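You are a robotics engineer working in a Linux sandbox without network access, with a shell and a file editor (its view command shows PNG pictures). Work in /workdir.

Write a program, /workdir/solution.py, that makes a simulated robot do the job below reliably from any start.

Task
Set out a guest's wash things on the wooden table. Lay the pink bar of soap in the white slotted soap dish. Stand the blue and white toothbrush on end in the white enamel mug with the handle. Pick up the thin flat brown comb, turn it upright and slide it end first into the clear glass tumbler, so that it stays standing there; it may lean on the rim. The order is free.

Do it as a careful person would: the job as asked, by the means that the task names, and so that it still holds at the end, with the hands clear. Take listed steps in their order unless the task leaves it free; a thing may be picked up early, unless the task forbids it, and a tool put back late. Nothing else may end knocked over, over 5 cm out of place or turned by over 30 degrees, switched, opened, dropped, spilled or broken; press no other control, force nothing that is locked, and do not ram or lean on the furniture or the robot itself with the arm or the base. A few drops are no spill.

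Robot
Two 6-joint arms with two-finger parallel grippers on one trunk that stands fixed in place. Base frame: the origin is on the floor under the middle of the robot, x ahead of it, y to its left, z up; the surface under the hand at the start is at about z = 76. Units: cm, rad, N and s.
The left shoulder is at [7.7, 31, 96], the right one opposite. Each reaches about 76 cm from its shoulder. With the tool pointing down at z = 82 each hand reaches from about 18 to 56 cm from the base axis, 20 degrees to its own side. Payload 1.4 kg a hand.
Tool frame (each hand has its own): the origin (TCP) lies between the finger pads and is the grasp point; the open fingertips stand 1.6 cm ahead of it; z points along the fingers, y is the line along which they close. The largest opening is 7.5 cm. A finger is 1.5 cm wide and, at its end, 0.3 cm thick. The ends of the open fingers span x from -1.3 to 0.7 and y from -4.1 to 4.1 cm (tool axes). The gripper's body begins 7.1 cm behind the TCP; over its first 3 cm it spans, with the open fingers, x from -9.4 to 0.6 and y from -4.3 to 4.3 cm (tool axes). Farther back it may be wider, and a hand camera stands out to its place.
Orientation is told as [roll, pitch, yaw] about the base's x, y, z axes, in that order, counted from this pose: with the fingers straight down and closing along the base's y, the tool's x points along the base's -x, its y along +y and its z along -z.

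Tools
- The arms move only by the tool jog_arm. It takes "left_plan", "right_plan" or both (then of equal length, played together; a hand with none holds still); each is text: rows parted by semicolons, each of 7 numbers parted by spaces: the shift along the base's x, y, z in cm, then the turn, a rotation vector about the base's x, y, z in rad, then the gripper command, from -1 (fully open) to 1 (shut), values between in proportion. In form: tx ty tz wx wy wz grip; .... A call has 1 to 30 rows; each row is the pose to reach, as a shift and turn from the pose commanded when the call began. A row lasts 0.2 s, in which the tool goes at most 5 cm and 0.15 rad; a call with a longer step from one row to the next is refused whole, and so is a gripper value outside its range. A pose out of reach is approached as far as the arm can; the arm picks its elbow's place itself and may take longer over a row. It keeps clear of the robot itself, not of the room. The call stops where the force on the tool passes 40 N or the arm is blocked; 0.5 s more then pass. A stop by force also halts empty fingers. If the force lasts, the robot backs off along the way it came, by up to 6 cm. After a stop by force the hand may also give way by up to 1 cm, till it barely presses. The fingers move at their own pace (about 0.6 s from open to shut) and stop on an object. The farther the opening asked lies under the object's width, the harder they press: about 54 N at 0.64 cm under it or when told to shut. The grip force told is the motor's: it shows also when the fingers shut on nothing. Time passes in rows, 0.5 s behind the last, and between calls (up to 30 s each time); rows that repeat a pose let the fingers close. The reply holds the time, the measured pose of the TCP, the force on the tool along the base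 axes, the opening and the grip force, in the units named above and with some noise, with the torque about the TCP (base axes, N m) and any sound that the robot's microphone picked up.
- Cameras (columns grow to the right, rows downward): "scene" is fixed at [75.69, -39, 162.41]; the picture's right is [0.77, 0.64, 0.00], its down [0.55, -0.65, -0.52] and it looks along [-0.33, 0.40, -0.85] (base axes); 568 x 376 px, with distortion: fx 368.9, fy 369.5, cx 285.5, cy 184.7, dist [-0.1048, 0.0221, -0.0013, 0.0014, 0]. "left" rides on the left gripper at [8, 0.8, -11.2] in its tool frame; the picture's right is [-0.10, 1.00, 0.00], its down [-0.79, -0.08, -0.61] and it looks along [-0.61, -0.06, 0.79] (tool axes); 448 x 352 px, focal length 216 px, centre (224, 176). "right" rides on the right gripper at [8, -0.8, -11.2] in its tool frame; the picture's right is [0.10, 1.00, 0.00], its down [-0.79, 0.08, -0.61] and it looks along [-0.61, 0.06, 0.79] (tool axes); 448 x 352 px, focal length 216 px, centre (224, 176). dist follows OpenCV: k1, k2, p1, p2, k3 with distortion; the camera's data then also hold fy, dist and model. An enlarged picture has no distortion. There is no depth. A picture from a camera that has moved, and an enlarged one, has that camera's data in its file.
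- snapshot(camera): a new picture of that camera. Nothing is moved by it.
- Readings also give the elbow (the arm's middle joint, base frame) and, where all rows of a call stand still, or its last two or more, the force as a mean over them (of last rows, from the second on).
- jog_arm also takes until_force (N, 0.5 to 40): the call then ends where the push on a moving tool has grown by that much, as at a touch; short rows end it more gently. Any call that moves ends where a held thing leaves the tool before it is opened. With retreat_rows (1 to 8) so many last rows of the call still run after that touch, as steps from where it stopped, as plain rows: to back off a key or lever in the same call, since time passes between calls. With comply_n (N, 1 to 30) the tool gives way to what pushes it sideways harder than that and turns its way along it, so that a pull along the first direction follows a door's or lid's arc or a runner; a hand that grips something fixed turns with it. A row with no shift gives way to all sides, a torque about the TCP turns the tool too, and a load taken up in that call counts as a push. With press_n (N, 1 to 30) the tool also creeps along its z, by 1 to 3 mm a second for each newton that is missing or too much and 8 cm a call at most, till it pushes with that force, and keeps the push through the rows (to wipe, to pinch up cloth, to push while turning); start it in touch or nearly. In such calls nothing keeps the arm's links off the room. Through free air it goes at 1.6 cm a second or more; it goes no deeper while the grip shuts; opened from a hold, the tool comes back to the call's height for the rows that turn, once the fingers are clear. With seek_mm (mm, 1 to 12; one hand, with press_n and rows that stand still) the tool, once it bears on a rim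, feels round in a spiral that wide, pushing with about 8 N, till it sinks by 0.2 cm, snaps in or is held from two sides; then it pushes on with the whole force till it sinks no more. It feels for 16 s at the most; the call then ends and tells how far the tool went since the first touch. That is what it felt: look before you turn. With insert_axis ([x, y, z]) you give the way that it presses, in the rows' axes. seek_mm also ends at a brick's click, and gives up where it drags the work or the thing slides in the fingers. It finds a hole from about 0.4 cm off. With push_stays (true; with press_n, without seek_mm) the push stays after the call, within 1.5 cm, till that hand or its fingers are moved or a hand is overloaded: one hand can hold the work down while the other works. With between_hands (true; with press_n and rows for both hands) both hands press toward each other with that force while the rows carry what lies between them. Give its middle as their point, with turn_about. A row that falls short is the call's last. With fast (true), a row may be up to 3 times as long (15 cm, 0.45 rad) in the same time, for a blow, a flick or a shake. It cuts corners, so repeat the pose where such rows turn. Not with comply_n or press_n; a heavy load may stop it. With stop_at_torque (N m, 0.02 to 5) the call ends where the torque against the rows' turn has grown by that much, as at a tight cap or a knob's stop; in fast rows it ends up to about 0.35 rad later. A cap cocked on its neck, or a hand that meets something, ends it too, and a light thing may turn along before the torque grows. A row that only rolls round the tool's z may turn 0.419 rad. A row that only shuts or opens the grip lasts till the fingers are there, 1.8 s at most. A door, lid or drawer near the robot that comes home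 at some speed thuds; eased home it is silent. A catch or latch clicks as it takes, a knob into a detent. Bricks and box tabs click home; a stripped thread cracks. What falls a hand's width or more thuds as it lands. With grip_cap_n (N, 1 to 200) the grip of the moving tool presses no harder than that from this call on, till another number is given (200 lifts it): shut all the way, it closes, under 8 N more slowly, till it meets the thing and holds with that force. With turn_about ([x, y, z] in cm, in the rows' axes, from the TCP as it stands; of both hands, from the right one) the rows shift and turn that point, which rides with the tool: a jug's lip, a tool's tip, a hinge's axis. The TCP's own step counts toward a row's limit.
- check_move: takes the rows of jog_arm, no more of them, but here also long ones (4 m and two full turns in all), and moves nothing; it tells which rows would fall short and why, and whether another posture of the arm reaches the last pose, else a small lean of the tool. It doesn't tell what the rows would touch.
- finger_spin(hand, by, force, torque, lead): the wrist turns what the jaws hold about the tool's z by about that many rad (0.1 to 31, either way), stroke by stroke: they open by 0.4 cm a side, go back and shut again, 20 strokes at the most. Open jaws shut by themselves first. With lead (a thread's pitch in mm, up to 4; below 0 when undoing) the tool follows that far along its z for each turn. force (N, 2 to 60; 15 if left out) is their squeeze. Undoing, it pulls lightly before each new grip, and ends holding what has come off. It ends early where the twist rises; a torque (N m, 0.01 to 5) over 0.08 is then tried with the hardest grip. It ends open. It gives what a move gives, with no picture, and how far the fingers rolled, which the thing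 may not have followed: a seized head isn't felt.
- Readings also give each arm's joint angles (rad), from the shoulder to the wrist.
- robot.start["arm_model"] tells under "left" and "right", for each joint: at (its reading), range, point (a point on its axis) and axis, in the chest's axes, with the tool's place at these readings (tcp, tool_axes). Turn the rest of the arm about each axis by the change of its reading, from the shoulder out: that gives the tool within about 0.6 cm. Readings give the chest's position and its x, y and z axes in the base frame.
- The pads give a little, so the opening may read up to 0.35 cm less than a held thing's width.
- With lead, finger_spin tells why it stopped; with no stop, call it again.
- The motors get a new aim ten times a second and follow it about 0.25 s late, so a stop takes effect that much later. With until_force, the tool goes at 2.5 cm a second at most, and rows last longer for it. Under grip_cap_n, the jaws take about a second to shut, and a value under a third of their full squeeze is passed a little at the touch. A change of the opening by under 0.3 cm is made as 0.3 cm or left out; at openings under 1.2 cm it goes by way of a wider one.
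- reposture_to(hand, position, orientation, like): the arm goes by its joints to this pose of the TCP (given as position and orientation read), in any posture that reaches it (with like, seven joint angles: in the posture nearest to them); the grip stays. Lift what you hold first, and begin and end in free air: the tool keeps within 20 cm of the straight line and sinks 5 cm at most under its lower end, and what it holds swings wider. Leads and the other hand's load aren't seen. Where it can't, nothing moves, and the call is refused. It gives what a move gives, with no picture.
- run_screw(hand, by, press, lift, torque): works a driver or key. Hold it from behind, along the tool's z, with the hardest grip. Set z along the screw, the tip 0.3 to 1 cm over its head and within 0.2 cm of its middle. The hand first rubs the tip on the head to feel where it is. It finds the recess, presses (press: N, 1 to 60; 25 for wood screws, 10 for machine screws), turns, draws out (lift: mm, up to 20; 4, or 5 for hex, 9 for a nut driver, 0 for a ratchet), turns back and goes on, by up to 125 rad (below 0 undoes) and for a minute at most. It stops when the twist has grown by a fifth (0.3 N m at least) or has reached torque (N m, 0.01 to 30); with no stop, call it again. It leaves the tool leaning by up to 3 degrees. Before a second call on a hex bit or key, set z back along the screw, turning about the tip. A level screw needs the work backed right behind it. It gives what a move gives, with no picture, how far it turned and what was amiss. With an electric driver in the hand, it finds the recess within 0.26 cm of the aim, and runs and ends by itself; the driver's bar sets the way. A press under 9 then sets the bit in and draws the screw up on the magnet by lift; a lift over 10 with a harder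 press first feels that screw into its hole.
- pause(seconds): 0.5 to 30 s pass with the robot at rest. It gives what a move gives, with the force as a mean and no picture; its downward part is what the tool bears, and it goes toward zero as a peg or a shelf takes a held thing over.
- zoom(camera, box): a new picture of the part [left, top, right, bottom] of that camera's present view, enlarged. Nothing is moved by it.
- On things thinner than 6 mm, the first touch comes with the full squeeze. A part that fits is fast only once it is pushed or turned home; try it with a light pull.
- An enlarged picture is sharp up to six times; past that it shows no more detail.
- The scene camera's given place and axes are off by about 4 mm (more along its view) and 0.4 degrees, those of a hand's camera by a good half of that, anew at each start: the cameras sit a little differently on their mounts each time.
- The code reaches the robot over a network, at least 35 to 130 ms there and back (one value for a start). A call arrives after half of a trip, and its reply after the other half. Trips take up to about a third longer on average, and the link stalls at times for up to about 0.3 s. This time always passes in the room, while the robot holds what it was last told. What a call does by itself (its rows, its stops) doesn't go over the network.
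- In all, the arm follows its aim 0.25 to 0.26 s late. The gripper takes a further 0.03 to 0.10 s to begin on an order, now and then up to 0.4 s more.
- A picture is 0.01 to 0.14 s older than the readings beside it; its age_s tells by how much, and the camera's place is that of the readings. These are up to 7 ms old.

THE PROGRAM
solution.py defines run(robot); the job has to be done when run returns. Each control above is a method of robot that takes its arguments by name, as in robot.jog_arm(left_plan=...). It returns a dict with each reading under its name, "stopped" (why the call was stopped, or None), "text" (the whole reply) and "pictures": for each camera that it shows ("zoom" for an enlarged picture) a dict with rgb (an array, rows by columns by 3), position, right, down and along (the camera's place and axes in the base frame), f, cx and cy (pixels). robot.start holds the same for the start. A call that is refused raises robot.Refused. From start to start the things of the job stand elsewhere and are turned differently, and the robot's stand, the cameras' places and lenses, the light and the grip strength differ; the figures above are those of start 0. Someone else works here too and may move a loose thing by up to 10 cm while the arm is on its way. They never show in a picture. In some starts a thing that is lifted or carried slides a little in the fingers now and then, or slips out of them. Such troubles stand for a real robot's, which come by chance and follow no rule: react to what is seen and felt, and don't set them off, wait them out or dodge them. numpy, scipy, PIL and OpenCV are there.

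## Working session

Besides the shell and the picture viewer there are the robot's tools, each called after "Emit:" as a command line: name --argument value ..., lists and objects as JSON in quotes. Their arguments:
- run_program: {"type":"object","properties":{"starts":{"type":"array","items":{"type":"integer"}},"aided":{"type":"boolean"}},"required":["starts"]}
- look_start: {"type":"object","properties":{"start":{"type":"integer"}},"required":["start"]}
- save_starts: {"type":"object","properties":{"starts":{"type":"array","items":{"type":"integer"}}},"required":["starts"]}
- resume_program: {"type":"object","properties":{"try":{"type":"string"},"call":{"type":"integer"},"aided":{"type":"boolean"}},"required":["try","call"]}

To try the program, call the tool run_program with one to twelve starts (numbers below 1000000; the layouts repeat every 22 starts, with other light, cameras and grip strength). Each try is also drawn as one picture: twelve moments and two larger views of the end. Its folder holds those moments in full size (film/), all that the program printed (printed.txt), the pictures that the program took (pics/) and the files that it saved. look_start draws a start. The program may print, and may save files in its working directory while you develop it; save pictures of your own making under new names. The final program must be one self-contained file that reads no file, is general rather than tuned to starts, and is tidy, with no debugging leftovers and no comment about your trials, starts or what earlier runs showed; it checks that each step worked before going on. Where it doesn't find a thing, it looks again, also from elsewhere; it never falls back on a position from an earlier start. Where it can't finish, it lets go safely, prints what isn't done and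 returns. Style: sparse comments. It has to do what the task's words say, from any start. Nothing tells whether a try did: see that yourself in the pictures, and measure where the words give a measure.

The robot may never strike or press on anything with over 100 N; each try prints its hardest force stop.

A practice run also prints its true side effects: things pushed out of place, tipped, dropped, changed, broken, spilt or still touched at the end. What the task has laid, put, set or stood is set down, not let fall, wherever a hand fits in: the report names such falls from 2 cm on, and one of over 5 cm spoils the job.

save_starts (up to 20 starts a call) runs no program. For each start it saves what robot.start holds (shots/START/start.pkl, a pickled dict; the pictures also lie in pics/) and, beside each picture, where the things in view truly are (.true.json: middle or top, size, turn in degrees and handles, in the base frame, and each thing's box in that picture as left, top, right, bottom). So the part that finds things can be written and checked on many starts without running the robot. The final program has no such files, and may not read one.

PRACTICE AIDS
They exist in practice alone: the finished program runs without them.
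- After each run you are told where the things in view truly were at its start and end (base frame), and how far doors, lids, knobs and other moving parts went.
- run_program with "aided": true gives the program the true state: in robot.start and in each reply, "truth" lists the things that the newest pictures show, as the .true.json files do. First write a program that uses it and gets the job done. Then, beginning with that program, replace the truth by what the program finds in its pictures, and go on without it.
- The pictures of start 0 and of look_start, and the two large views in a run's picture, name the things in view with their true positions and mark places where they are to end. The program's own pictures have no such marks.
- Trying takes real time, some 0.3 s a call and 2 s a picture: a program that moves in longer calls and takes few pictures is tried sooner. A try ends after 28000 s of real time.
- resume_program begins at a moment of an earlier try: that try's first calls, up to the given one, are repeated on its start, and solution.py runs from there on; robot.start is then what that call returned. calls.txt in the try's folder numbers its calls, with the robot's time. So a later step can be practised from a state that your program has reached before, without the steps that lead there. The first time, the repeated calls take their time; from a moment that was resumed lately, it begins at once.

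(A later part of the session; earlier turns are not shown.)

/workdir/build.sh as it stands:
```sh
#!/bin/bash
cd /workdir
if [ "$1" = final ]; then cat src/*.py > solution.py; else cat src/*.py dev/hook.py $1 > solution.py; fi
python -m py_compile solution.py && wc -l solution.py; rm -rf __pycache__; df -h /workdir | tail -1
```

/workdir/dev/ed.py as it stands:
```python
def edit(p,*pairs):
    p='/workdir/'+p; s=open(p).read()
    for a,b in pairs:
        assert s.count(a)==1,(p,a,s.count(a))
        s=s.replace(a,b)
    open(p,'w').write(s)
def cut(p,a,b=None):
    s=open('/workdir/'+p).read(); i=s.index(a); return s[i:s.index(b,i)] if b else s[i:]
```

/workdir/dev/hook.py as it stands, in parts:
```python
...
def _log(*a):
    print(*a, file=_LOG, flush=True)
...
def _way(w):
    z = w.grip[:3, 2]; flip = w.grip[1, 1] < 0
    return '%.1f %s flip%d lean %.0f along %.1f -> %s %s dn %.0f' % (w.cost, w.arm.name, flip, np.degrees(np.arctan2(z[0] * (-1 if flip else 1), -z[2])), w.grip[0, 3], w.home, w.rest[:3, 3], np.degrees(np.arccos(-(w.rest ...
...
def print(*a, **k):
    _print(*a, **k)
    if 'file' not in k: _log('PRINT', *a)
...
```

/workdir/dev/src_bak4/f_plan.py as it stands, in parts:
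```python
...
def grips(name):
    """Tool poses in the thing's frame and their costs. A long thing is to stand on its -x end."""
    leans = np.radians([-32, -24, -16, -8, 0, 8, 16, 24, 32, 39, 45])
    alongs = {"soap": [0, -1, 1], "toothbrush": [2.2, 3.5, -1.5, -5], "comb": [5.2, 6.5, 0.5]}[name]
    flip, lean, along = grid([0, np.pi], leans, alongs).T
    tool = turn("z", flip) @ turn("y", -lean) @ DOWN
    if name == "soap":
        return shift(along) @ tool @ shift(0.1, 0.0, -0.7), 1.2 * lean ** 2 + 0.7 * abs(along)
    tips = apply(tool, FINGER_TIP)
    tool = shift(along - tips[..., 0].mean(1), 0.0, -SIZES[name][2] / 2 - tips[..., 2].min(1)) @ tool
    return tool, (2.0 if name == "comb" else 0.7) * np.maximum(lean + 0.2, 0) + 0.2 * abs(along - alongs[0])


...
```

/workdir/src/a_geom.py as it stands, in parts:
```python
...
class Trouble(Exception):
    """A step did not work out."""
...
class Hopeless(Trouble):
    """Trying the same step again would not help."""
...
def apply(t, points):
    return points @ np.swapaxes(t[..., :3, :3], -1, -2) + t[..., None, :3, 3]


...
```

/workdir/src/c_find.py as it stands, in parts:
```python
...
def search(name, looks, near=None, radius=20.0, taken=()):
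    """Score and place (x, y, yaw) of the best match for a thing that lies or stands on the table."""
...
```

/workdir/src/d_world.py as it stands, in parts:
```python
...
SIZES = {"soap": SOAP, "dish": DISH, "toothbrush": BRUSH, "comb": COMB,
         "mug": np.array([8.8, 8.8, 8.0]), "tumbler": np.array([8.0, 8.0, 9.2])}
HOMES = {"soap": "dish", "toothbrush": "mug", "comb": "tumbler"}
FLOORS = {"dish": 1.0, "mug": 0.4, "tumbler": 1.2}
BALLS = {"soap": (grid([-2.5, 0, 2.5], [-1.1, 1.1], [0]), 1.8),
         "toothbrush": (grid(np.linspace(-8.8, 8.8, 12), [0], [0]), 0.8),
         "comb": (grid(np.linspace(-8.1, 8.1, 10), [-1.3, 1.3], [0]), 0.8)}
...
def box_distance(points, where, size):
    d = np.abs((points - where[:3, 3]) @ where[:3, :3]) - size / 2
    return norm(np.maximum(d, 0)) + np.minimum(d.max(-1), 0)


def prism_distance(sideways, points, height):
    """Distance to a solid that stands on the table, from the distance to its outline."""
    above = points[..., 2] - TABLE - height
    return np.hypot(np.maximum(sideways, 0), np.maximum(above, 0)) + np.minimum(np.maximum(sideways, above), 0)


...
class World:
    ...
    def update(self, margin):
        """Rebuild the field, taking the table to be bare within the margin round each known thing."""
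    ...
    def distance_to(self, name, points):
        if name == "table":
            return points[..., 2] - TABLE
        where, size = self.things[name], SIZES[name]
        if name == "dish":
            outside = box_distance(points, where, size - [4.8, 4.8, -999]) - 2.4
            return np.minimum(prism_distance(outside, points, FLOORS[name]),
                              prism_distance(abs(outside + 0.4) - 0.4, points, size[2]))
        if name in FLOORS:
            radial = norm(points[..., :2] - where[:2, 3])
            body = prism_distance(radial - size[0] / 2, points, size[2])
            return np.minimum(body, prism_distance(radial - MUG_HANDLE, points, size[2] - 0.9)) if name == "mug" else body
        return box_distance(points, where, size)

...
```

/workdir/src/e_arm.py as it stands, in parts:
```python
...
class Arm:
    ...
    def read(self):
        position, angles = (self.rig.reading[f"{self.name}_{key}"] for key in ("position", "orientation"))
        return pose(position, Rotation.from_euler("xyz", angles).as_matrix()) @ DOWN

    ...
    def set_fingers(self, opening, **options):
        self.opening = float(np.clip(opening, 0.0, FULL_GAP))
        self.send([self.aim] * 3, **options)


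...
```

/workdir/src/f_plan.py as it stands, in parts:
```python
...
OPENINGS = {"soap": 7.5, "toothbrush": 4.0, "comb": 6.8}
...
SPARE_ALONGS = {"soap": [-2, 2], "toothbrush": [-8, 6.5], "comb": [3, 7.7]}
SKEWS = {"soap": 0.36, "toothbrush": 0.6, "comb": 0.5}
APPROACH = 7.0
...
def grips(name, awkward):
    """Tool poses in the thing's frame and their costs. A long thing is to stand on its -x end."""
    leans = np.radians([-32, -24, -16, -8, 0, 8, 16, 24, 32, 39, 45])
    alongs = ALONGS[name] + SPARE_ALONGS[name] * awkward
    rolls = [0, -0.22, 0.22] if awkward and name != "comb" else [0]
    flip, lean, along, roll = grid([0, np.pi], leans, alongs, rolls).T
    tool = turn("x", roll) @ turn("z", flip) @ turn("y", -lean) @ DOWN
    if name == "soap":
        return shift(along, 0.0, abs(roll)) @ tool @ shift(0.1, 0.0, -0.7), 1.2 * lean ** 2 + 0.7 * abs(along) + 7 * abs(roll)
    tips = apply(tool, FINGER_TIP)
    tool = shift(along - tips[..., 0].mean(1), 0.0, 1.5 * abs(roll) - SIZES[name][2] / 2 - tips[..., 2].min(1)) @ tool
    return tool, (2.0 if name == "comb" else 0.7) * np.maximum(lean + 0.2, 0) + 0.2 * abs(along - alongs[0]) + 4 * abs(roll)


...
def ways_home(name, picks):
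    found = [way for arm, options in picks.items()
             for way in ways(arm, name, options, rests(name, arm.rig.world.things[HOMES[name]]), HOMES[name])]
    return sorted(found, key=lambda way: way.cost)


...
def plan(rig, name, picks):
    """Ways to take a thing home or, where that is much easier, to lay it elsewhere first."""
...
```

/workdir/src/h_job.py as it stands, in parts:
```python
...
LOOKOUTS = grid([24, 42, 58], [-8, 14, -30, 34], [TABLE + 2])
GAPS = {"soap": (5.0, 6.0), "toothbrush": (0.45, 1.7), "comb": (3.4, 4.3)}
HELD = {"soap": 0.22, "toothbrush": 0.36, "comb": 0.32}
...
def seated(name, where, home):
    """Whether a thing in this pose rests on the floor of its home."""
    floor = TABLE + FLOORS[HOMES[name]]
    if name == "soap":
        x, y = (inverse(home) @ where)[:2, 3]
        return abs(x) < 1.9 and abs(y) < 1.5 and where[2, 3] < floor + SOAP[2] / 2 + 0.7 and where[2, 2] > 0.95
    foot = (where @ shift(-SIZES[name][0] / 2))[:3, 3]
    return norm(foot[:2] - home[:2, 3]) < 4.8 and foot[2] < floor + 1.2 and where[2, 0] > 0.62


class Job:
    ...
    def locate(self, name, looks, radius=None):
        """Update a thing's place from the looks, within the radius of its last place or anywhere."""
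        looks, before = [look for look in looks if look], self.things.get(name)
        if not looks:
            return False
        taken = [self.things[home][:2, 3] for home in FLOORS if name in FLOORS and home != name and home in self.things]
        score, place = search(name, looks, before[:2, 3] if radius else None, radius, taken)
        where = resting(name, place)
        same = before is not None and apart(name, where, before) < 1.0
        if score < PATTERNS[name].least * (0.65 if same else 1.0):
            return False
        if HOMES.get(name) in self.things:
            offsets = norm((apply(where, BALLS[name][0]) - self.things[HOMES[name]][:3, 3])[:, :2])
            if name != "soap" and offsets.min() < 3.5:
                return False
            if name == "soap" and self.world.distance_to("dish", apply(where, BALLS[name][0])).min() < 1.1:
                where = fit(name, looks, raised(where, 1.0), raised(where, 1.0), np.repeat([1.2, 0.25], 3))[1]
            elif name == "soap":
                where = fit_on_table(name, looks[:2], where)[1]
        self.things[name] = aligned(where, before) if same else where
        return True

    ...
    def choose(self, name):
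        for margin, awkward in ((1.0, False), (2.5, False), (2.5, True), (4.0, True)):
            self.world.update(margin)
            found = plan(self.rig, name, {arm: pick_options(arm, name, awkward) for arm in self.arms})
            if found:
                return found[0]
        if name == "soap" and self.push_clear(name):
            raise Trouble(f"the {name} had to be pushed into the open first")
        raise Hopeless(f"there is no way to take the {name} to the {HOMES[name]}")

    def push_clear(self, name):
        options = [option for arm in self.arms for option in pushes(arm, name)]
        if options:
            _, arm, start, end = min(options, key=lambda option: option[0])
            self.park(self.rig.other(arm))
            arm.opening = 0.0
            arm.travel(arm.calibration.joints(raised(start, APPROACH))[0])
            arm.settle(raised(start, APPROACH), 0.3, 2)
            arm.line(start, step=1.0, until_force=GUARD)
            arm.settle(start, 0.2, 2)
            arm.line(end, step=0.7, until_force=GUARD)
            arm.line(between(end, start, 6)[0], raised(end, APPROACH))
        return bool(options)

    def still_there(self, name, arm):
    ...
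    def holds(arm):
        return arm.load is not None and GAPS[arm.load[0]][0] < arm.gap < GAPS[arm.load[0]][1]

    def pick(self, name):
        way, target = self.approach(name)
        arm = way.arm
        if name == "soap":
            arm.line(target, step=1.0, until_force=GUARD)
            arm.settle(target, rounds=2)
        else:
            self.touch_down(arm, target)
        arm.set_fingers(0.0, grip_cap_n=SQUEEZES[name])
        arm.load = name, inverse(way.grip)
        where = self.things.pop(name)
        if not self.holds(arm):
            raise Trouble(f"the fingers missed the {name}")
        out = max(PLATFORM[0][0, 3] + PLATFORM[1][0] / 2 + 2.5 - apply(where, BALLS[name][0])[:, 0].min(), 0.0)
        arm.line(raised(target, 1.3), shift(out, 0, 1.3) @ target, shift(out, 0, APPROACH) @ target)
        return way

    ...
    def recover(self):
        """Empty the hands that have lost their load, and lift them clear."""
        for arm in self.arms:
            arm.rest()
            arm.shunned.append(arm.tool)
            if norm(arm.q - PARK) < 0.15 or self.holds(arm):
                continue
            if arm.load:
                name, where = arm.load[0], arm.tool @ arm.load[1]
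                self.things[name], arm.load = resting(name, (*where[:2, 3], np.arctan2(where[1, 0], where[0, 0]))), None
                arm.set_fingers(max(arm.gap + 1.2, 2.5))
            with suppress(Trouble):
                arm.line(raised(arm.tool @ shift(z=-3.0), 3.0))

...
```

```bash
cd /workdir && python3 - <<'EOF'
import pickle
S=pickle.load(open('runs/023_start156/shots.pkl','rb')); last=None
for i,s in enumerate(S):
    t=s['truth']; k=(t.get('soap dish',[None])[:2],t.get('bar of soap',[None])[:3])
    if k!=last and k[0][0]: print(i,s['n'],s['kind'],k); last=k
EOF
sed -n '/#108 /,$p' runs/023_start156/log.txt | grep -vE "^settle|^register|^hand|^scene" | sed -E 's/ +/ /g' | cut -c1-130 | head -42
```

```text
2 11 left (([54.7, -1.6, 77.2], 116.0), ([47.2, 3.3, 77.5], -115.0, 0))
13 48 left (([54.4, -1.6, 77.2], 110.0), ([47.1, 3.5, 77.5], -117.0, 11))
20 73 right (([61.6, -0.6, 79.1], 153.0), ([53.8, -1.8, 81.5], -70.0, 11))
22 77 right (([52.6, 2.9, 81.1], 134.0), ([44.8, 4.3, 83.4], -90.0, 12))
26 90 left (([53.3, 3.6, 77.2], 135.0), ([44.9, 5.0, 77.5], -89.0, 0))
28 101 left (([53.6, 4.3, 77.2], 136.0), ([44.7, 5.0, 77.5], -94.0, 11))
35 126 left (([47.6, 17.8, 81.9], 135.0), ([39.8, 18.4, 84.2], -90.0, 11))
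39 140 left (([49.1, 17.6, 77.2], 136.0), ([40.6, 18.2, 77.5], -90.0, 5))
46 173 left (([50.5, 18.1, 77.2], 145.0), ([40.0, 25.4, 77.5], -79.0, 11))
48 184 left (([50.5, 18.1, 77.2], 145.0), ([50.4, 18.3, 82.5], -35.0, 11))
50 189 scene (([50.5, 18.1, 77.2], 145.0), ([50.1, 18.1, 81.1], -37.0, 10))
51 194 left (([50.5, 18.1, 77.2], 145.0), ([50.1, 18.1, 78.4], -36.0, 11))
 #108 t309.6 l n3 d=[0. 0. 0.] tool=[54.04 3.03 82.97] F=[-3. 2. 1.] gap 2.49 gf 0 
 #109 t311.6 l n7 d=[-1.34 0.46 6.02] tool=[52.5 3.58 87.67] F=[-4. 3. -2.] gap 2.49 gf 0 
 #110 t312.4 r n1 d=[0. 0. 0.] tool=[ 10.52 -54.96 100.43] F=[ 0. -3. 2.] gap 7.44 gf 0 
 #111 t317.8 l n23 d=[-42.88 49.4 12.45] tool=[ 8.69 55.04 100.82] F=[1. 3. 2.] gap 7.47 gf 0 
search dish 1.09 [ 54.77 3.56 134.41] (0.3s)
search soap 1.00 [45.64 4.24 87.18] (0.2s)
fit_on_table soap 0.62 d=[ 0. -0.1 -1.7] at [45.7 4.3 77.5] tilt 0 | true ([44.7, 5.0, 77.5], 11) (0.1s)
plan ==== soap NONE (0.0s)
plan ==== soap NONE (0.0s)
plan ==== soap 5.3 left flip1 lean 8 along 1.2 -> None [41.5 17.5 77.5] dn 15 (3.0s)
 #114 t328.0 l n26 d=[ 35.75 -47.37 -15.57] tool=[45.4 5.67 85.58] F=[-4. 2. 0.] gap 7.47 gf 0 
 #115 t329.0 l n2 d=[ 0.29 -0.19 -0.2 ] tool=[45.74 5.38 85.35] F=[-5. 4. -0.] gap 7.47 gf 0 
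fit_on_table soap 0.75 d=[-0. -0.1 1.8] at [45.8 4.3 77.5] tilt 0 | true ([44.7, 5.0, 77.5], 11) (0.1s)
 #117 t331.1 l n4 d=[-0.31 0.2 -2.81] tool=[45.83 5.24 83.07] F=[2. 0. 2.] gap 7.47 gf 0 
 #118 t332.0 l n2 d=[-0.13 0.22 -0.66] tool=[45.56 5.47 82.28] F=[0. 1. 1.] gap 7.47 gf 0 
fit_on_table soap 0.72 d=[ 0. -0. -0.6] at [45.8 4.3 77.5] tilt 0 | true ([44.7, 5.0, 77.5], 11) (0.1s)
 #120 t335.0 l n6 {'until_force': 18} d=[ 0.09 -0.2 -3.31] tool=[45.84 5.3 79.13] F=[ 1. -1. 2.] gap 7.47 gf 0 
 #121 t336.0 l n2 d=[-0.13 0.19 -0.7 ] tool=[45.6 5.47 78.44] F=[-3. 2. 3.] gap 7.47 gf 0 
 #122 t342.0 l n3 {'grip_cap_n': 30} d=[0. 0. 0.] tool=[46. 5.48 78.46] F=[-4. 3. 2.] gap 5.76 gf 28 
 #123 t344.1 l n8 d=[ 0.18 -0.19 7.7 ] tool=[44.51 6.21 83.38] F=[ 0. 0. -5.] gap 5.61 gf 26 
 #124 t346.3 l n8 d=[-4.54 12.83 -0.02] tool=[40.04 18.6 84.37] F=[-1. 0. -3.] gap 5.61 gf 26 
 #125 t347.3 l n2 d=[1.33 0.08 0.93] tool=[40.92 18.89 84.98] F=[-2. -1. -4.] gap 5.61 gf 26 
fit_in_hand soap 0.38 n2 d=[-0. -0.1 -0. -0.4 -1.1 1.6] at [40.9 17.6 84.1] tilt 1 | true ([39.8, 18.4, 84.2], 11) (0.6s)
 #128 t350.7 l n6 d=[-1.17 -0.03 -4.92] tool=[41. 18.77 81.52] F=[ 1. -0. 3.] gap 5.61 gf 26 
 #129 t351.7 l n2 d=[ 0.5 -0.05 -0.18] tool=[41.04 18.76 81.03] F=[-3. 2. 1.] gap 5.64 gf 27 
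 #130 t352.7 l n2 d=[ 0.46 -0.05 0.31] tool=[41.39 18.76 81.17] F=[-3. 1. -0.] gap 5.61 gf 26 
 #131 t354.8 l n6 {'until_force': 18} d=[-0.97 0.1 -3.14] tool=[41.75 18.51 79.06] F=[0. 0. 2.] gap 5.67 gf 29 
 #132 t355.7 l n2 d=[-0.27 0.2 -0.67] tool=[41.61 18.68 78.45] F=[-4. 1. 4.] gap 5.73 gf 32 
 #133 t357.1 l n3 d=[0. 0. 0.] tool=[41.53 18.66 78.29] F=[-3. 0. 4.] gap 6.72 gf 0 
 #134 t358.9 l n6 d=[ 0.29 -0.2 5.67] tool=[41.12 18.81 82.68] F=[-0. 0. -1.] gap 6.72 gf 0 
 #135 t364.5 l n25 d=[-31.36 34.46 17.55] tool=[ 8.49 54.49 100.12] F=[ 0. -1. -3.] gap 7.50 gf 0 
search dish 0.83 [ 50.12 16.82 135.39] (0.3s)
search soap 1.01 [41.53 17.46 88.73] (0.1s)
fit soap 0.66 (0.1s)
plan ==== soap NONE (0.0s)
plan ==== soap NONE (0.0s)
plan ==== soap 5.4 left flip1 lean 25 along 0.4 -> dish [50.12 16.82 78.5 ] dn 27 (2.8s)
 #138 t374.0 l n24 d=[ 31.11 -35.54 -15.85] tool=[41.44 17.78 85.61] F=[3. 1. 1.] gap 7.50 gf 0 
 #139 t375.0 l n2 d=[-0.28 -0.02 -0.34] tool=[41.02 17.84 85.2 ] F=[1. 1. 1.] gap 7.50 gf 0 
fit_on_table soap 0.70 d=[ 0.1 -0.2 0.5] at [41.7 17.5 77.5] tilt 7 | true ([40.6, 18.2, 77.5], 5) (0.1s)
 #141 t377.1 l n4 d=[ 0.36 0.06 -2.7 ] tool=[41.37 17.8 82.68] F=[ 1. -0. 2.] gap 7.50 gf 0 
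 #142 t378.1 l n2 d=[-0.06 0.03 -0.4 ] tool=[41.35 17.81 82.29] F=[0. 1. 2.] gap 7.50 gf 0 
```

```bash
cd /workdir && python3 - <<'EOF'
import glob,re,numpy as np
first=[];al=[]
for r in sorted(glob.glob('runs/0*/log.txt')):
    if r[5:8] not in ('015','016','018','021','022'): continue
    name=None; plan=''
    for l in open(r):
        if l.startswith('plan'): name=l.split()[2]; plan=l
        m=re.search(r'gap ([\d.]+) gf (\d+)',l)
        if m and name=='soap' and int(m[2])>15 and float(m[1])>4.5:
            al.append(float(m[1]))
            if 'grip_cap' in l:
                first.append(float(m[1]))
                if float(plan.split()[3])>5 or float(m[1])>5.5: print(r[5:-8],m[1],m[2],re.sub(' +',' ',plan[10:90]).strip())
print(np.percentile(first,[0,10,50,90,100]),np.percentile(al,[0,1,50,99,100]))
EOF
```

```text
018_start103 5.35 28 soap 6.2 left flip1 lean 45 along 0.6 -> dish [67.15 6.15 79.17] dn 53 (2.9s)
021_start147 5.38 28 soap 6.4 left flip1 lean 45 along 0.6 -> dish [67.06 6.5 79.17] dn 53 (2.3s)
022_start166 5.28 28 soap 6.4 right flip0 lean 39 along 1.5 -> dish [54.88 6. 78.84] dn 46 (7.5s)
[5.28  5.338 5.4   5.42  5.44 ] [5.21 5.28 5.38 5.42 5.44]
```

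```bash
cd /workdir && cat > dev/e1.py <<'EOF'
exec(open('/workdir/dev/ed.py').read())
edit('src/d_world.py',
(cut('src/d_world.py','            outside = box_distance','        if name in FLOORS'),'''            return prism_distance(box_distance(points, where, size - [4.8, 4.8, -999]) - 2.4, points, size[2])
'''))
edit('src/h_job.py',
('GAPS = {"soap": (5.0, 6.0),','GAPS = {"soap": (5.0, 5.55),'),
('''        return arm.load is not None and GAPS[arm.load[0]][0] < arm.gap < GAPS[arm.load[0]][1]''',
 '''        return arm.load is not None and arm.opening == 0 and arm.gap > GAPS[arm.load[0]][0]'''),
('''        if not self.holds(arm):
            raise Trouble(f"the fingers missed the {name}")
''','''        if not GAPS[name][0] < arm.gap < GAPS[name][1]:
            arm.set_fingers(OPENINGS[name])
            raise Trouble(f"the fingers did not close cleanly on the {name}")
'''),
(cut('src/h_job.py','        for margin, awkward in','    def push_clear'),'''        for margin, awkward in ((1.0, False), (2.5, False), (2.5, True), (4.0, True)):
            self.world.update(margin)
            found = plan(self.rig, name, {arm: pick_options(arm, name, awkward) for arm in self.arms})
            if found:
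                return found[0]
            if name == "soap" and margin > 2 and (margin > 3 or self.beside_dish(self.things[name], 3.8)):
                self.push_clear(name)
        raise Hopeless(f"there is no way to take the {name} to the {HOMES[name]}")

    def beside_dish(self, soap, within):
        return self.world.distance_to("dish", apply(soap, BALLS["soap"][0])).min() < within

'''),
('''    def push_clear(self, name):
''','''    def push_clear(self, name):
        """Where it can be done, slide a thing into the open; the attempt then has to begin anew."""
'''),
('''        return bool(options)
''','''            raise Trouble(f"the {name} had to be pushed into the open first")
'''),
('self.world.distance_to("dish", apply(where, BALLS[name][0])).min() < 1.1:','self.beside_dish(where, 0.8):'),
('                arm.set_fingers(max(arm.gap + 1.2, 2.5))','                arm.set_fingers(max(arm.opening, 2.5, arm.gap + 1.2 * (arm.opening == 0)))'),
('abs(x) < 1.9 and abs(y) < 1.5','abs(x) < 2.1 and abs(y) < 1.6'))
EOF
python3 dev/e1.py; cat > dev/awk.py <<'EOF'

_po = pick_options
_tries = {}
def pick_options(arm, name, awkward=False):
    f, h, c, q = _po(arm, name, True) if _tries.get(name, 0) < 1 else _po(arm, name, awkward)
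    return f, h, c, q
_grips = grips
def grips(name, awkward):
    t, c = _grips(name, awkward)
    if awkward and name != 'comb':
        keep = abs(t[:, 2, 1]) > 0.1
        return t[keep], c[keep] - 1
    return t, c
_grid = grid
def grid(*axes):
    if len(axes) == 4 and isinstance(axes[3], range) and len(axes[2]) == 5:
        axes = (axes[0], axes[1], axes[2][3:], axes[3])
    return _grid(*axes)
_pick = Job.pick
def _mypick(self, name):
    try:
        return _pick(self, name)
    finally:
        _tries[name] = _tries.get(name, 0) + 0.5
Job.pick = _mypick
def plan(rig, name, picks, _p=plan):
    d = ways_home(name, picks)
    if d: _log('plan ==== %s %s' % (name, _way(d[0])))
    return d or _p(rig, name, picks)
EOF
./build.sh dev/awk.py
```

```text
1833 solution.py
/dev/vda        252G  5.9G   76G   8% /
```

Emit:
run_program --starts '[132,141,150]' --aided true

```text
start 132: the program ran to its end; ended at 328 s after 220 calls; force stops 0; side effects: none; picture: runs/024_start132/film.png
truly, at the start (base frame, cm): bar of soap middle [58.4, 22.8, 77.5], turned -79.0 degrees; soap dish top [61.2, 0.7, 77.0], turned -6.0 degrees; toothbrush middle [39.5, -26.6, 76.8], turned -84.0 degrees; mug top [58.5, -27.4, 76.4], turned -179.0 degrees; comb middle [34.1, 13.7, 76.2], turned 7.0 degrees; tumbler middle [35.6, -2.4, 80.6], turned -108.0 degrees; enamel mug middle [57.0, -27.4, 80.0], turned -179.0 degrees; nail brush middle [53.0, 54.0, 77.7], turned -15.0 degrees; sponge middle [55.0, 42.0, 77.6]; wipes pack flap middle [42.7, -50.3, 79.7], turned to -0.0 degrees (shut 0.0, open 176.0); wipes pack middle [42.7, -50.4, 77.8], turned -170.0 degrees; wet wipe middle [42.8, -50.8, 78.3], its own corners [[50.8, -44.2, 78.3], [33.0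, -47.2, 78.3], [33.7, -50.9, 78.4], [51.4, -47.9, 78.4]], 66% lying open; soap dish middle [61.2, 0.7, 77.2], turned -6.0 degrees
truly, at the end (base frame, cm): bar of soap middle [61.0, 0.6, 78.4], turned 175.0 degrees; soap dish top [61.2, 0.7, 77.0], turned -6.0 degrees; toothbrush middle [61.2, -25.9, 85.9], turned 27.0 degrees; mug top [58.5, -27.4, 76.4], turned -179.0 degrees; comb middle [36.0, -5.3, 85.9], turned -83.0 degrees; wipes pack flap middle [42.7, -50.3, 79.7], turned to -0.0 degrees (shut 0.0, open 176.0); wet wipe middle [42.8, -50.8, 78.3], its own corners [[50.8, -44.2, 78.3], [33.0, -47.2, 78.3], [33.7, -50.9, 78.4], [51.4, -47.9, 78.4]], 66% lying open; wipes pack middle [42.7, -50.4, 77.8], turned -170.0 degrees
truly, parts that move: wipes pack flap turns from 0 (shut) to 176 (open) degrees: -0 at the start, -0 to -0 on the way, -0 at the end; shampoo bottle lid turns from 0 (shut) to 150 (open) degrees: -0 at the start, -0 to -0 on the way, -0 at the end; soap pump slides from 0 (shut) to 13 (open) mm: -0 at the start, -0 to -0 on the way, -0 at the end; body wash bottle lid turns from 0 (shut) to 150 (open) degrees: -0 at the start, -0 to -0 on the way, -0 at the end
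Trouble: the fingers did not close cleanly on the toothbrush.
Trouble: the fingers did not close cleanly on the toothbrush.
Trouble: the fingers did not close cleanly on the comb.
Trouble: the fingers did not close cleanly on the comb.
The soap is in the dish.
The toothbrush is in the mug.
The comb is in the tumbler.

start 141: the program ran to its end; ended at 285 s after 173 calls; force stops 0; side effects: none; picture: runs/024_start141/film.png
truly, at the start (base frame, cm): bar of soap middle [50.8, 27.2, 77.5], turned 73.0 degrees; soap dish top [55.9, 13.3, 77.0], turned 163.0 degrees; toothbrush middle [28.5, -27.4, 76.8], turned 37.0 degrees; comb middle [38.6, 19.3, 76.2], turned 96.0 degrees; tumbler middle [30.5, 2.6, 80.6], turned -137.0 degrees; enamel mug middle [50.2, -10.1, 80.0], turned -52.0 degrees; nail brush middle [48.0, 54.0, 77.7], turned -15.0 degrees; sponge middle [50.0, 42.0, 77.6]; soap dish middle [55.9, 13.3, 77.2], turned 163.0 degrees; wipes pack middle [37.7, -50.4, 77.8], turned -170.0 degrees; waste tub middle [63.0, 60.0, 81.3], turned -90.0 degrees
truly, at the end (base frame, cm): bar of soap middle [55.6, 12.9, 78.4], turned -17.0 degrees; soap dish top [55.9, 13.3, 77.0], turned 163.0 degrees; toothbrush middle [51.5, -6.4, 85.9], turned 37.0 degrees; mug top [49.4, -8.7, 76.4], turned -52.0 degrees; comb middle [31.5, -0.2, 85.9], turned -71.0 degrees; wipes pack flap middle [37.7, -50.3, 79.7], turned to -0.0 degrees (shut 0.0, open 176.0); wet wipe middle [37.8, -50.8, 78.3], its own corners [[45.8, -44.2, 78.3], [28.0, -47.2, 78.3], [28.7, -50.9, 78.4], [46.4, -47.9, 78.4]], 66% lying open; wipes pack middle [37.7, -50.4, 77.8], turned -170.0 degrees
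truly, parts that move: wipes pack flap turns from 0 (shut) to 176 (open) degrees: -0 at the start, -0 to -0 on the way, -0 at the end; shampoo bottle lid turns from 0 (shut) to 150 (open) degrees: -0 at the start, -0 to -0 on the way, -0 at the end; soap pump slides from 0 (shut) to 13 (open) mm: -0 at the start, -0 to -0 on the way, -0 at the end
Trouble: the fingers did not close cleanly on the toothbrush.
Trouble: the fingers did not close cleanly on the toothbrush.
Trouble: the toothbrush is not where it was.
The soap is in the dish.
The toothbrush is in the mug.
The comb is in the tumbler.

start 150: the program ran to its end; ended at 248 s after 156 calls; force stops 0; side effects: none; picture: runs/024_start150/film.png
truly, at the start (base frame, cm): bar of soap middle [56.2, 21.9, 77.5], turned 105.0 degrees; soap dish top [61.4, 0.5, 77.0], turned 87.0 degrees; toothbrush middle [50.5, -31.0, 76.8], turned 53.0 degrees; mug top [66.4, -14.0, 76.4], turned -138.0 degrees; comb middle [40.8, 11.6, 76.2], turned 22.0 degrees; tumbler top [50.2, -7.2, 77.2], turned -89.0 degrees; tumbler middle [50.2, -7.2, 80.6], turned -89.0 degrees; enamel mug middle [65.3, -15.0, 80.0], turned -138.0 degrees; nail brush middle [53.0, 54.0, 77.7], turned -15.0 degrees; sponge middle [55.0, 42.0, 77.6]; wipes pack flap middle [42.7, -50.3, 79.7], turned to -0.0 degrees (shut 0.0, open 176.0); soap dish middle [61.4, 0.5, 77.2], turned 87.0 degrees; wipes pack middle [42.7, -50.4, 77.8], turned -170.0 degrees; wet wipe middle [42.8, -50.8, 78.3], its own corners [[50.8, -44.2, 78.3], [33.0, -47.2, 78.3], [33.7, -50.9, 78.4], [51.4, -47.9, 78.4]], 66% lying open
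truly, at the end (base frame, cm): bar of soap middle [61.1, 0.7, 78.4], turned 83.0 degrees; soap dish top [61.3, 0.5, 77.0], turned 88.0 degrees; toothbrush middle [68.2, -10.6, 85.9], turned 44.0 degrees; comb middle [52.3, -9.3, 85.9], turned 131.0 degrees; wipes pack flap middle [42.7, -50.3, 79.7], turned to -0.0 degrees (shut 0.0, open 176.0); wet wipe middle [42.8, -50.8, 78.3], its own corners [[50.8, -44.2, 78.3], [33.0, -47.2, 78.3], [33.7, -50.9, 78.4], [51.4, -47.9, 78.4]], 66% lying open; wipes pack middle [42.7, -50.4, 77.8], turned -170.0 degrees
truly, parts that move: wipes pack flap turns from 0 (shut) to 176 (open) degrees: -0 at the start, -0 to -0 on the way, -0 at the end; shampoo bottle lid turns from 0 (shut) to 150 (open) degrees: -0 at the start, -0 to -0 on the way, -0 at the end
Trouble: the left arm was stopped: stopped in row 2 (left hand): the held thing left the tool; the commanded pose is now the measured one.
The soap is in the dish.
The toothbrush is in the mug.
The comb is in the tumbler.
```

```bash
cd /workdir && for r in runs/024_*; do echo $r; grep -E "^plan|grip_cap|^PRINT Tr|^fit_in_hand" $r/log.txt | sed -E 's/ +/ /g; s/d=\[0. 0. 0.\] tool=.*gap/gap/; s/ \([0-9.]+s\)//; s/->.*//; s/ at \[.*tilt/ tilt/; s/\| true \(\[.*\],/true/' | cut -c1-100; done
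```

```text
runs/024_start132
plan ==== soap 4.2 left flip0 lean 33 along -0.5 
 #50 t78.3 l n3 {'grip_cap_n': 30} gap 5.40 gf 29 
fit_in_hand soap 0.38 n2 d=[ 0.3 0.2 -0.4 -0.2 1.4 0.7] tilt 1 true 1)
plan ==== toothbrush 3.7 right flip0 lean -25 along 2.8 
 #80 t121.2 r n3 {'grip_cap_n': 45} gap 0.00 gf 41 
PRINT Trouble: the fingers did not close cleanly on the toothbrush.
plan ==== toothbrush 3.9 right flip0 lean -8 along 2.4 
 #102 t151.7 r n3 {'grip_cap_n': 45} gap 0.00 gf 42 
PRINT Trouble: the fingers did not close cleanly on the toothbrush.
plan ==== toothbrush 1.6 right flip0 lean -16 along 2.6 
 #123 t181.1 r n3 {'grip_cap_n': 45} gap 0.87 gf 40 
fit_in_hand toothbrush 0.50 n2 d=[-0.1 0. -0.1 -0.2 1. -0.5] tilt 83 true 84)
fit_in_hand toothbrush 0.35 n2 d=[ 0. -0. -0. 0.2 1.4 -0.4] tilt 83 true 84)
plan ==== comb 3.3 left flip0 lean -16 along 5.6 
 #157 t232.3 l n3 {'grip_cap_n': 30} gap 1.00 gf 0 stopped in row 1 (left hand): the held thing left
PRINT Trouble: the fingers did not close cleanly on the comb.
plan ==== comb 3.2 left flip0 lean -16 along 5.6 
 #180 t267.1 l n3 {'grip_cap_n': 30} gap 0.00 gf 0 stopped in row 1 (left hand): the held thing left
PRINT Trouble: the fingers did not close cleanly on the comb.
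plan ==== comb 1.7 left flip0 lean -8 along 6.7 
 #201 t297.3 l n3 {'grip_cap_n': 30} gap 3.90 gf 32 
fit_in_hand comb 0.39 n2 d=[-0.1 -0. -0.4 -1.4 1. 0. ] tilt 82 true 82)
fit_in_hand comb 0.35 n2 d=[ 0.4 0.1 -0.2 0.7 -0.4 -0.1] tilt 82 true 82)
runs/024_start141
plan ==== soap 3.5 left flip0 lean 25 along -0.4 
 #44 t76.5 l n3 {'grip_cap_n': 30} gap 5.42 gf 26 
fit_in_hand soap 0.37 n2 d=[-0.5 -0. 0.6 -0.6 -0.5 -0.9] tilt 1 true 3)
plan ==== toothbrush 3.4 right flip0 lean -25 along 2.8 
 #74 t121.9 r n3 {'grip_cap_n': 45} gap 0.00 gf 42 
PRINT Trouble: the fingers did not close cleanly on the toothbrush.
plan ==== toothbrush 3.4 right flip0 lean -16 along 2.6 
 #92 t152.7 r n3 {'grip_cap_n': 45} gap 0.00 gf 0 stopped in row 1 (right hand): the held thing left
PRINT Trouble: the fingers did not close cleanly on the toothbrush.
plan ==== toothbrush 1.3 right flip0 lean -24 along 2.8 
PRINT Trouble: the toothbrush is not where it was.
plan ==== toothbrush 1.3 right flip0 lean -24 along 2.8 
 #121 t200.1 r n3 {'grip_cap_n': 45} gap 0.88 gf 40 
fit_in_hand toothbrush 0.58 n2 d=[-0.1 -0. -0.1 0.4 0.1 -1.1] tilt 84 true 85)
fit_in_hand toothbrush 0.38 n2 d=[-0.2 0.1 0.2 -0. 1.2 0.4] tilt 83 true 86)
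plan ==== comb 3.3 left flip0 lean -24 along 5.8 
 #153 t250.2 l n3 {'grip_cap_n': 30} gap 3.91 gf 27 
fit_in_hand comb 0.46 n2 d=[ 0.7 -0.1 0.2 -0.5 -0.2 1.4] tilt 82 true 83)
fit_in_hand comb 0.41 n2 d=[ 0.2 0.1 -0.1 -0.7 -0.7 -0.2] tilt 83 true 83)
runs/024_start150
plan ==== soap 4.8 left flip1 lean 40 along 0.5 
 #47 t77.6 l n3 {'grip_cap_n': 30} gap 5.45 gf 26 
fit_in_hand soap 0.41 n2 d=[ 0.1 0. 0.4 -0.7 2.3 0.9] tilt 8 true 7)
plan ==== toothbrush 4.5 right flip0 lean 0 along 2.2 
 #79 t125.9 r n3 {'grip_cap_n': 45} gap 0.68 gf 52 
fit_in_hand toothbrush 0.58 n2 d=[ 1.5 -0.2 0.1 -0.4 3.8 -0.5] tilt 80 true 85)
plan ==== toothbrush 1.4 right flip0 lean 4 along 3.5 
fit_in_hand toothbrush 0.58 n2 d=[-0. -0. 0. -0.2 0.1 0.1] tilt 84 true 88)
fit_in_hand toothbrush 0.27 n2 d=[-0.7 -0. -0. -0.3 1.6 -2. ] tilt 82 true 88)
plan ==== comb 3.1 left flip0 lean -16 along 5.6 
 #113 t180.2 l n3 {'grip_cap_n': 30} gap 4.23 gf 26 
PRINT Trouble: the left arm was stopped: stopped in row 2 (left hand): the held thing left the tool;
plan ==== comb 3.2 left flip0 lean -8 along 5.4 
 #132 t213.6 l n3 {'grip_cap_n': 30} gap 3.94 gf 28 
fit_in_hand comb 0.34 n2 d=[ 1.8 -0.1 0.2 -0.7 0.8 1.1] tilt 81 true 82)
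plan ==== comb 0.3 left flip0 lean -7 along 7.2 
fit_in_hand comb 0.34 n2 d=[ 0. -0. 0. -0.8 0.2 0.1] tilt 82 true 83)
fit_in_hand comb 0.26 n2 d=[ 0. 0. 0. 0.1 -1.1 -0.4] tilt 83 true 83)
```

```bash
cd /workdir && cat > dev/e1.py <<'EOF'
exec(open('/workdir/dev/ed.py').read())
edit('src/f_plan.py',
('if awkward and name != "comb" else [0]','if awkward and name == "soap" else [0]'),
('0.0, 1.5 * abs(roll) - SIZES[name][2] / 2','0.0, -SIZES[name][2] / 2'),
(' + 0.2 * abs(along - alongs[0]) + 4 * abs(roll)',' + 0.2 * abs(along - alongs[0])'),
('"toothbrush": 0.6, "comb": 0.5}','"toothbrush": 0.6, "comb": 0.36}'))
EOF
python3 dev/e1.py; sed -i 's/if awkward and name != .comb.:/if awkward and name == "soap":/' dev/awk.py; ./build.sh dev/awk.py; time OMP_NUM_THREADS=1 OPENBLAS_NUM_THREADS=1 python3 dev/t30.py 4 | tail -3; grep -E "^plan" runs/020_start115/log.txt
```

```text
1833 solution.py
/dev/vda        252G  6.1G   76G   8% /
soap 88 none 5 relay 3 tmax 7.1
toothbrush 88 none 2 relay 38 tmax 2.6
comb 88 none 0 relay 5 tmax 4.7
plan ==== toothbrush NONE (0.0s)
plan ==== toothbrush NONE (0.0s)
plan ==== toothbrush 4.0 left flip0 lean -16 along 6.9 -> mug [ 54.94 -20.03  86.  ] dn 68 (0.2s)
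plan ==== comb 1.2 left flip0 lean -16 along 5.6 -> tumbler [ 37.35 -11.63  86.01] dn 66 (0.2s)
plan ==== comb 1.3 left flip0 lean -24 along 5.8 -> tumbler [ 38.31 -11.27  86.01] dn 58 (0.2s)
real	1m36.460s
user	3m1.394s
sys	0m4.316s
```

Emit:
run_program --starts '[132,141]' --aided true

```text
start 132: the program ran to its end; ended at 306 s after 198 calls; force stops 0; side effects: none; picture: runs/025_start132/film.png
truly, at the start (base frame, cm): bar of soap middle [58.4, 22.8, 77.5], turned -79.0 degrees; soap dish top [61.2, 0.7, 77.0], turned -6.0 degrees; toothbrush middle [39.5, -26.6, 76.8], turned -84.0 degrees; mug top [58.5, -27.4, 76.4], turned -179.0 degrees; comb middle [34.1, 13.7, 76.2], turned 7.0 degrees; tumbler middle [35.6, -2.4, 80.6], turned -108.0 degrees; enamel mug middle [57.0, -27.4, 80.0], turned -179.0 degrees; nail brush middle [53.0, 54.0, 77.7], turned -15.0 degrees; sponge middle [55.0, 42.0, 77.6]; wipes pack flap middle [42.7, -50.3, 79.7], turned to -0.0 degrees (shut 0.0, open 176.0); wipes pack middle [42.7, -50.4, 77.8], turned -170.0 degrees; wet wipe middle [42.8, -50.8, 78.3], its own corners [[50.8, -44.2, 78.3], [33.0, -47.2, 78.3], [33.7, -50.9, 78.4], [51.4, -47.9, 78.4]], 66% lying open; soap dish middle [61.2, 0.7, 77.2], turned -6.0 degrees
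truly, at the end (base frame, cm): bar of soap middle [61.0, 0.9, 78.4], turned 175.0 degrees; soap dish top [61.2, 0.7, 77.0], turned -6.0 degrees; toothbrush middle [58.1, -30.6, 83.3], turned -86.0 degrees; mug top [58.5, -27.4, 76.4], turned -179.0 degrees; comb middle [35.8, -4.8, 84.6], turned -85.0 degrees; wipes pack flap middle [42.7, -50.3, 79.7], turned to -0.0 degrees (shut 0.0, open 176.0); wet wipe middle [42.8, -50.8, 78.3], its own corners [[50.8, -44.2, 78.3], [33.0, -47.2, 78.3], [33.7, -50.9, 78.4], [51.4, -47.9, 78.4]], 66% lying open; wipes pack middle [42.7, -50.4, 77.8], turned -170.0 degrees
truly, parts that move: wipes pack flap turns from 0 (shut) to 176 (open) degrees: -0 at the start, -0 to -0 on the way, -0 at the end; shampoo bottle lid turns from 0 (shut) to 150 (open) degrees: -0 at the start, -0 to -0 on the way, -0 at the end; soap pump slides from 0 (shut) to 13 (open) mm: -0 at the start, -0 to -0 on the way, -0 at the end; body wash bottle lid turns from 0 (shut) to 150 (open) degrees: -0 at the start, -0 to -0 on the way, -0 at the end
Trouble: the right arm was stopped: stopped in row 4 (right hand): the held thing left the tool; the commanded pose is now the measured one.
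Trouble: the right arm was stopped: stopped in row 4 (right hand): the held thing left the tool; the commanded pose is now the measured one.
The soap is in the dish.
The toothbrush is in the mug.
The comb is in the tumbler.

start 141: the program ran to its end; ended at 264 s after 162 calls; force stops 0; side effects: none; picture: runs/025_start141/film.png
truly, at the start (base frame, cm): bar of soap middle [50.8, 27.2, 77.5], turned 73.0 degrees; soap dish top [55.9, 13.3, 77.0], turned 163.0 degrees; toothbrush middle [28.5, -27.4, 76.8], turned 37.0 degrees; comb middle [38.6, 19.3, 76.2], turned 96.0 degrees; tumbler middle [30.5, 2.6, 80.6], turned -137.0 degrees; enamel mug middle [50.2, -10.1, 80.0], turned -52.0 degrees; nail brush middle [48.0, 54.0, 77.7], turned -15.0 degrees; sponge middle [50.0, 42.0, 77.6]; soap dish middle [55.9, 13.3, 77.2], turned 163.0 degrees; wipes pack middle [37.7, -50.4, 77.8], turned -170.0 degrees; waste tub middle [63.0, 60.0, 81.3], turned -90.0 degrees
truly, at the end (base frame, cm): bar of soap middle [55.8, 13.3, 78.4], turned -14.0 degrees; soap dish top [55.9, 13.3, 77.0], turned 163.0 degrees; toothbrush middle [52.5, -8.9, 85.9], turned -5.0 degrees; comb middle [31.6, -0.1, 85.9], turned -69.0 degrees; wipes pack flap middle [37.7, -50.3, 79.7], turned to -0.0 degrees (shut 0.0, open 176.0); wet wipe middle [37.8, -50.8, 78.3], its own corners [[45.8, -44.2, 78.3], [28.0, -47.2, 78.3], [28.7, -50.9, 78.4], [46.4, -47.9, 78.4]], 66% lying open; wipes pack middle [37.7, -50.4, 77.8], turned -170.0 degrees
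truly, parts that move: wipes pack flap turns from 0 (shut) to 176 (open) degrees: -0 at the start, -0 to -0 on the way, -0 at the end; shampoo bottle lid turns from 0 (shut) to 150 (open) degrees: -0 at the start, -0 to -0 on the way, -0 at the end; soap pump slides from 0 (shut) to 13 (open) mm: -0 at the start, -0 to -0 on the way, -0 at the end
Trouble: the left arm was stopped: stopped in row 6 (left hand): the held thing left the tool; the commanded pose is now the measured one.
Trouble: the left arm was stopped: stopped in row 8 (left hand): the held thing left the tool; the commanded pose is now the measured one.
The soap is in the dish.
The toothbrush is in the mug.
The comb is in the tumbler.
```

```bash
cd /workdir && cat build.sh && wc -l src/*.py && ls runs | tail -20
```

```text
#!/bin/bash
cd /workdir
if [ "$1" = final ]; then cat src/*.py > solution.py; else cat src/*.py dev/hook.py $1 > solution.py; fi
python -m py_compile solution.py && wc -l solution.py; rm -rf __pycache__; df -h /workdir | tail -1
  160 src/a_geom.py
  244 src/b_view.py
  188 src/c_find.py
  153 src/d_fit.py
  104 src/d_world.py
  172 src/e_arm.py
  205 src/f_plan.py
   91 src/g_eyes.py
  413 src/h_job.py
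 1730 total
021_start141
021_start143
021_start145
021_start147
021_start148
021_start150
021_start151
021_start152
022_start143
022_start154
022_start156
022_start159
022_start162
022_start166
023_start156
024_start132
024_start141
024_start150
025_start132
025_start141
```

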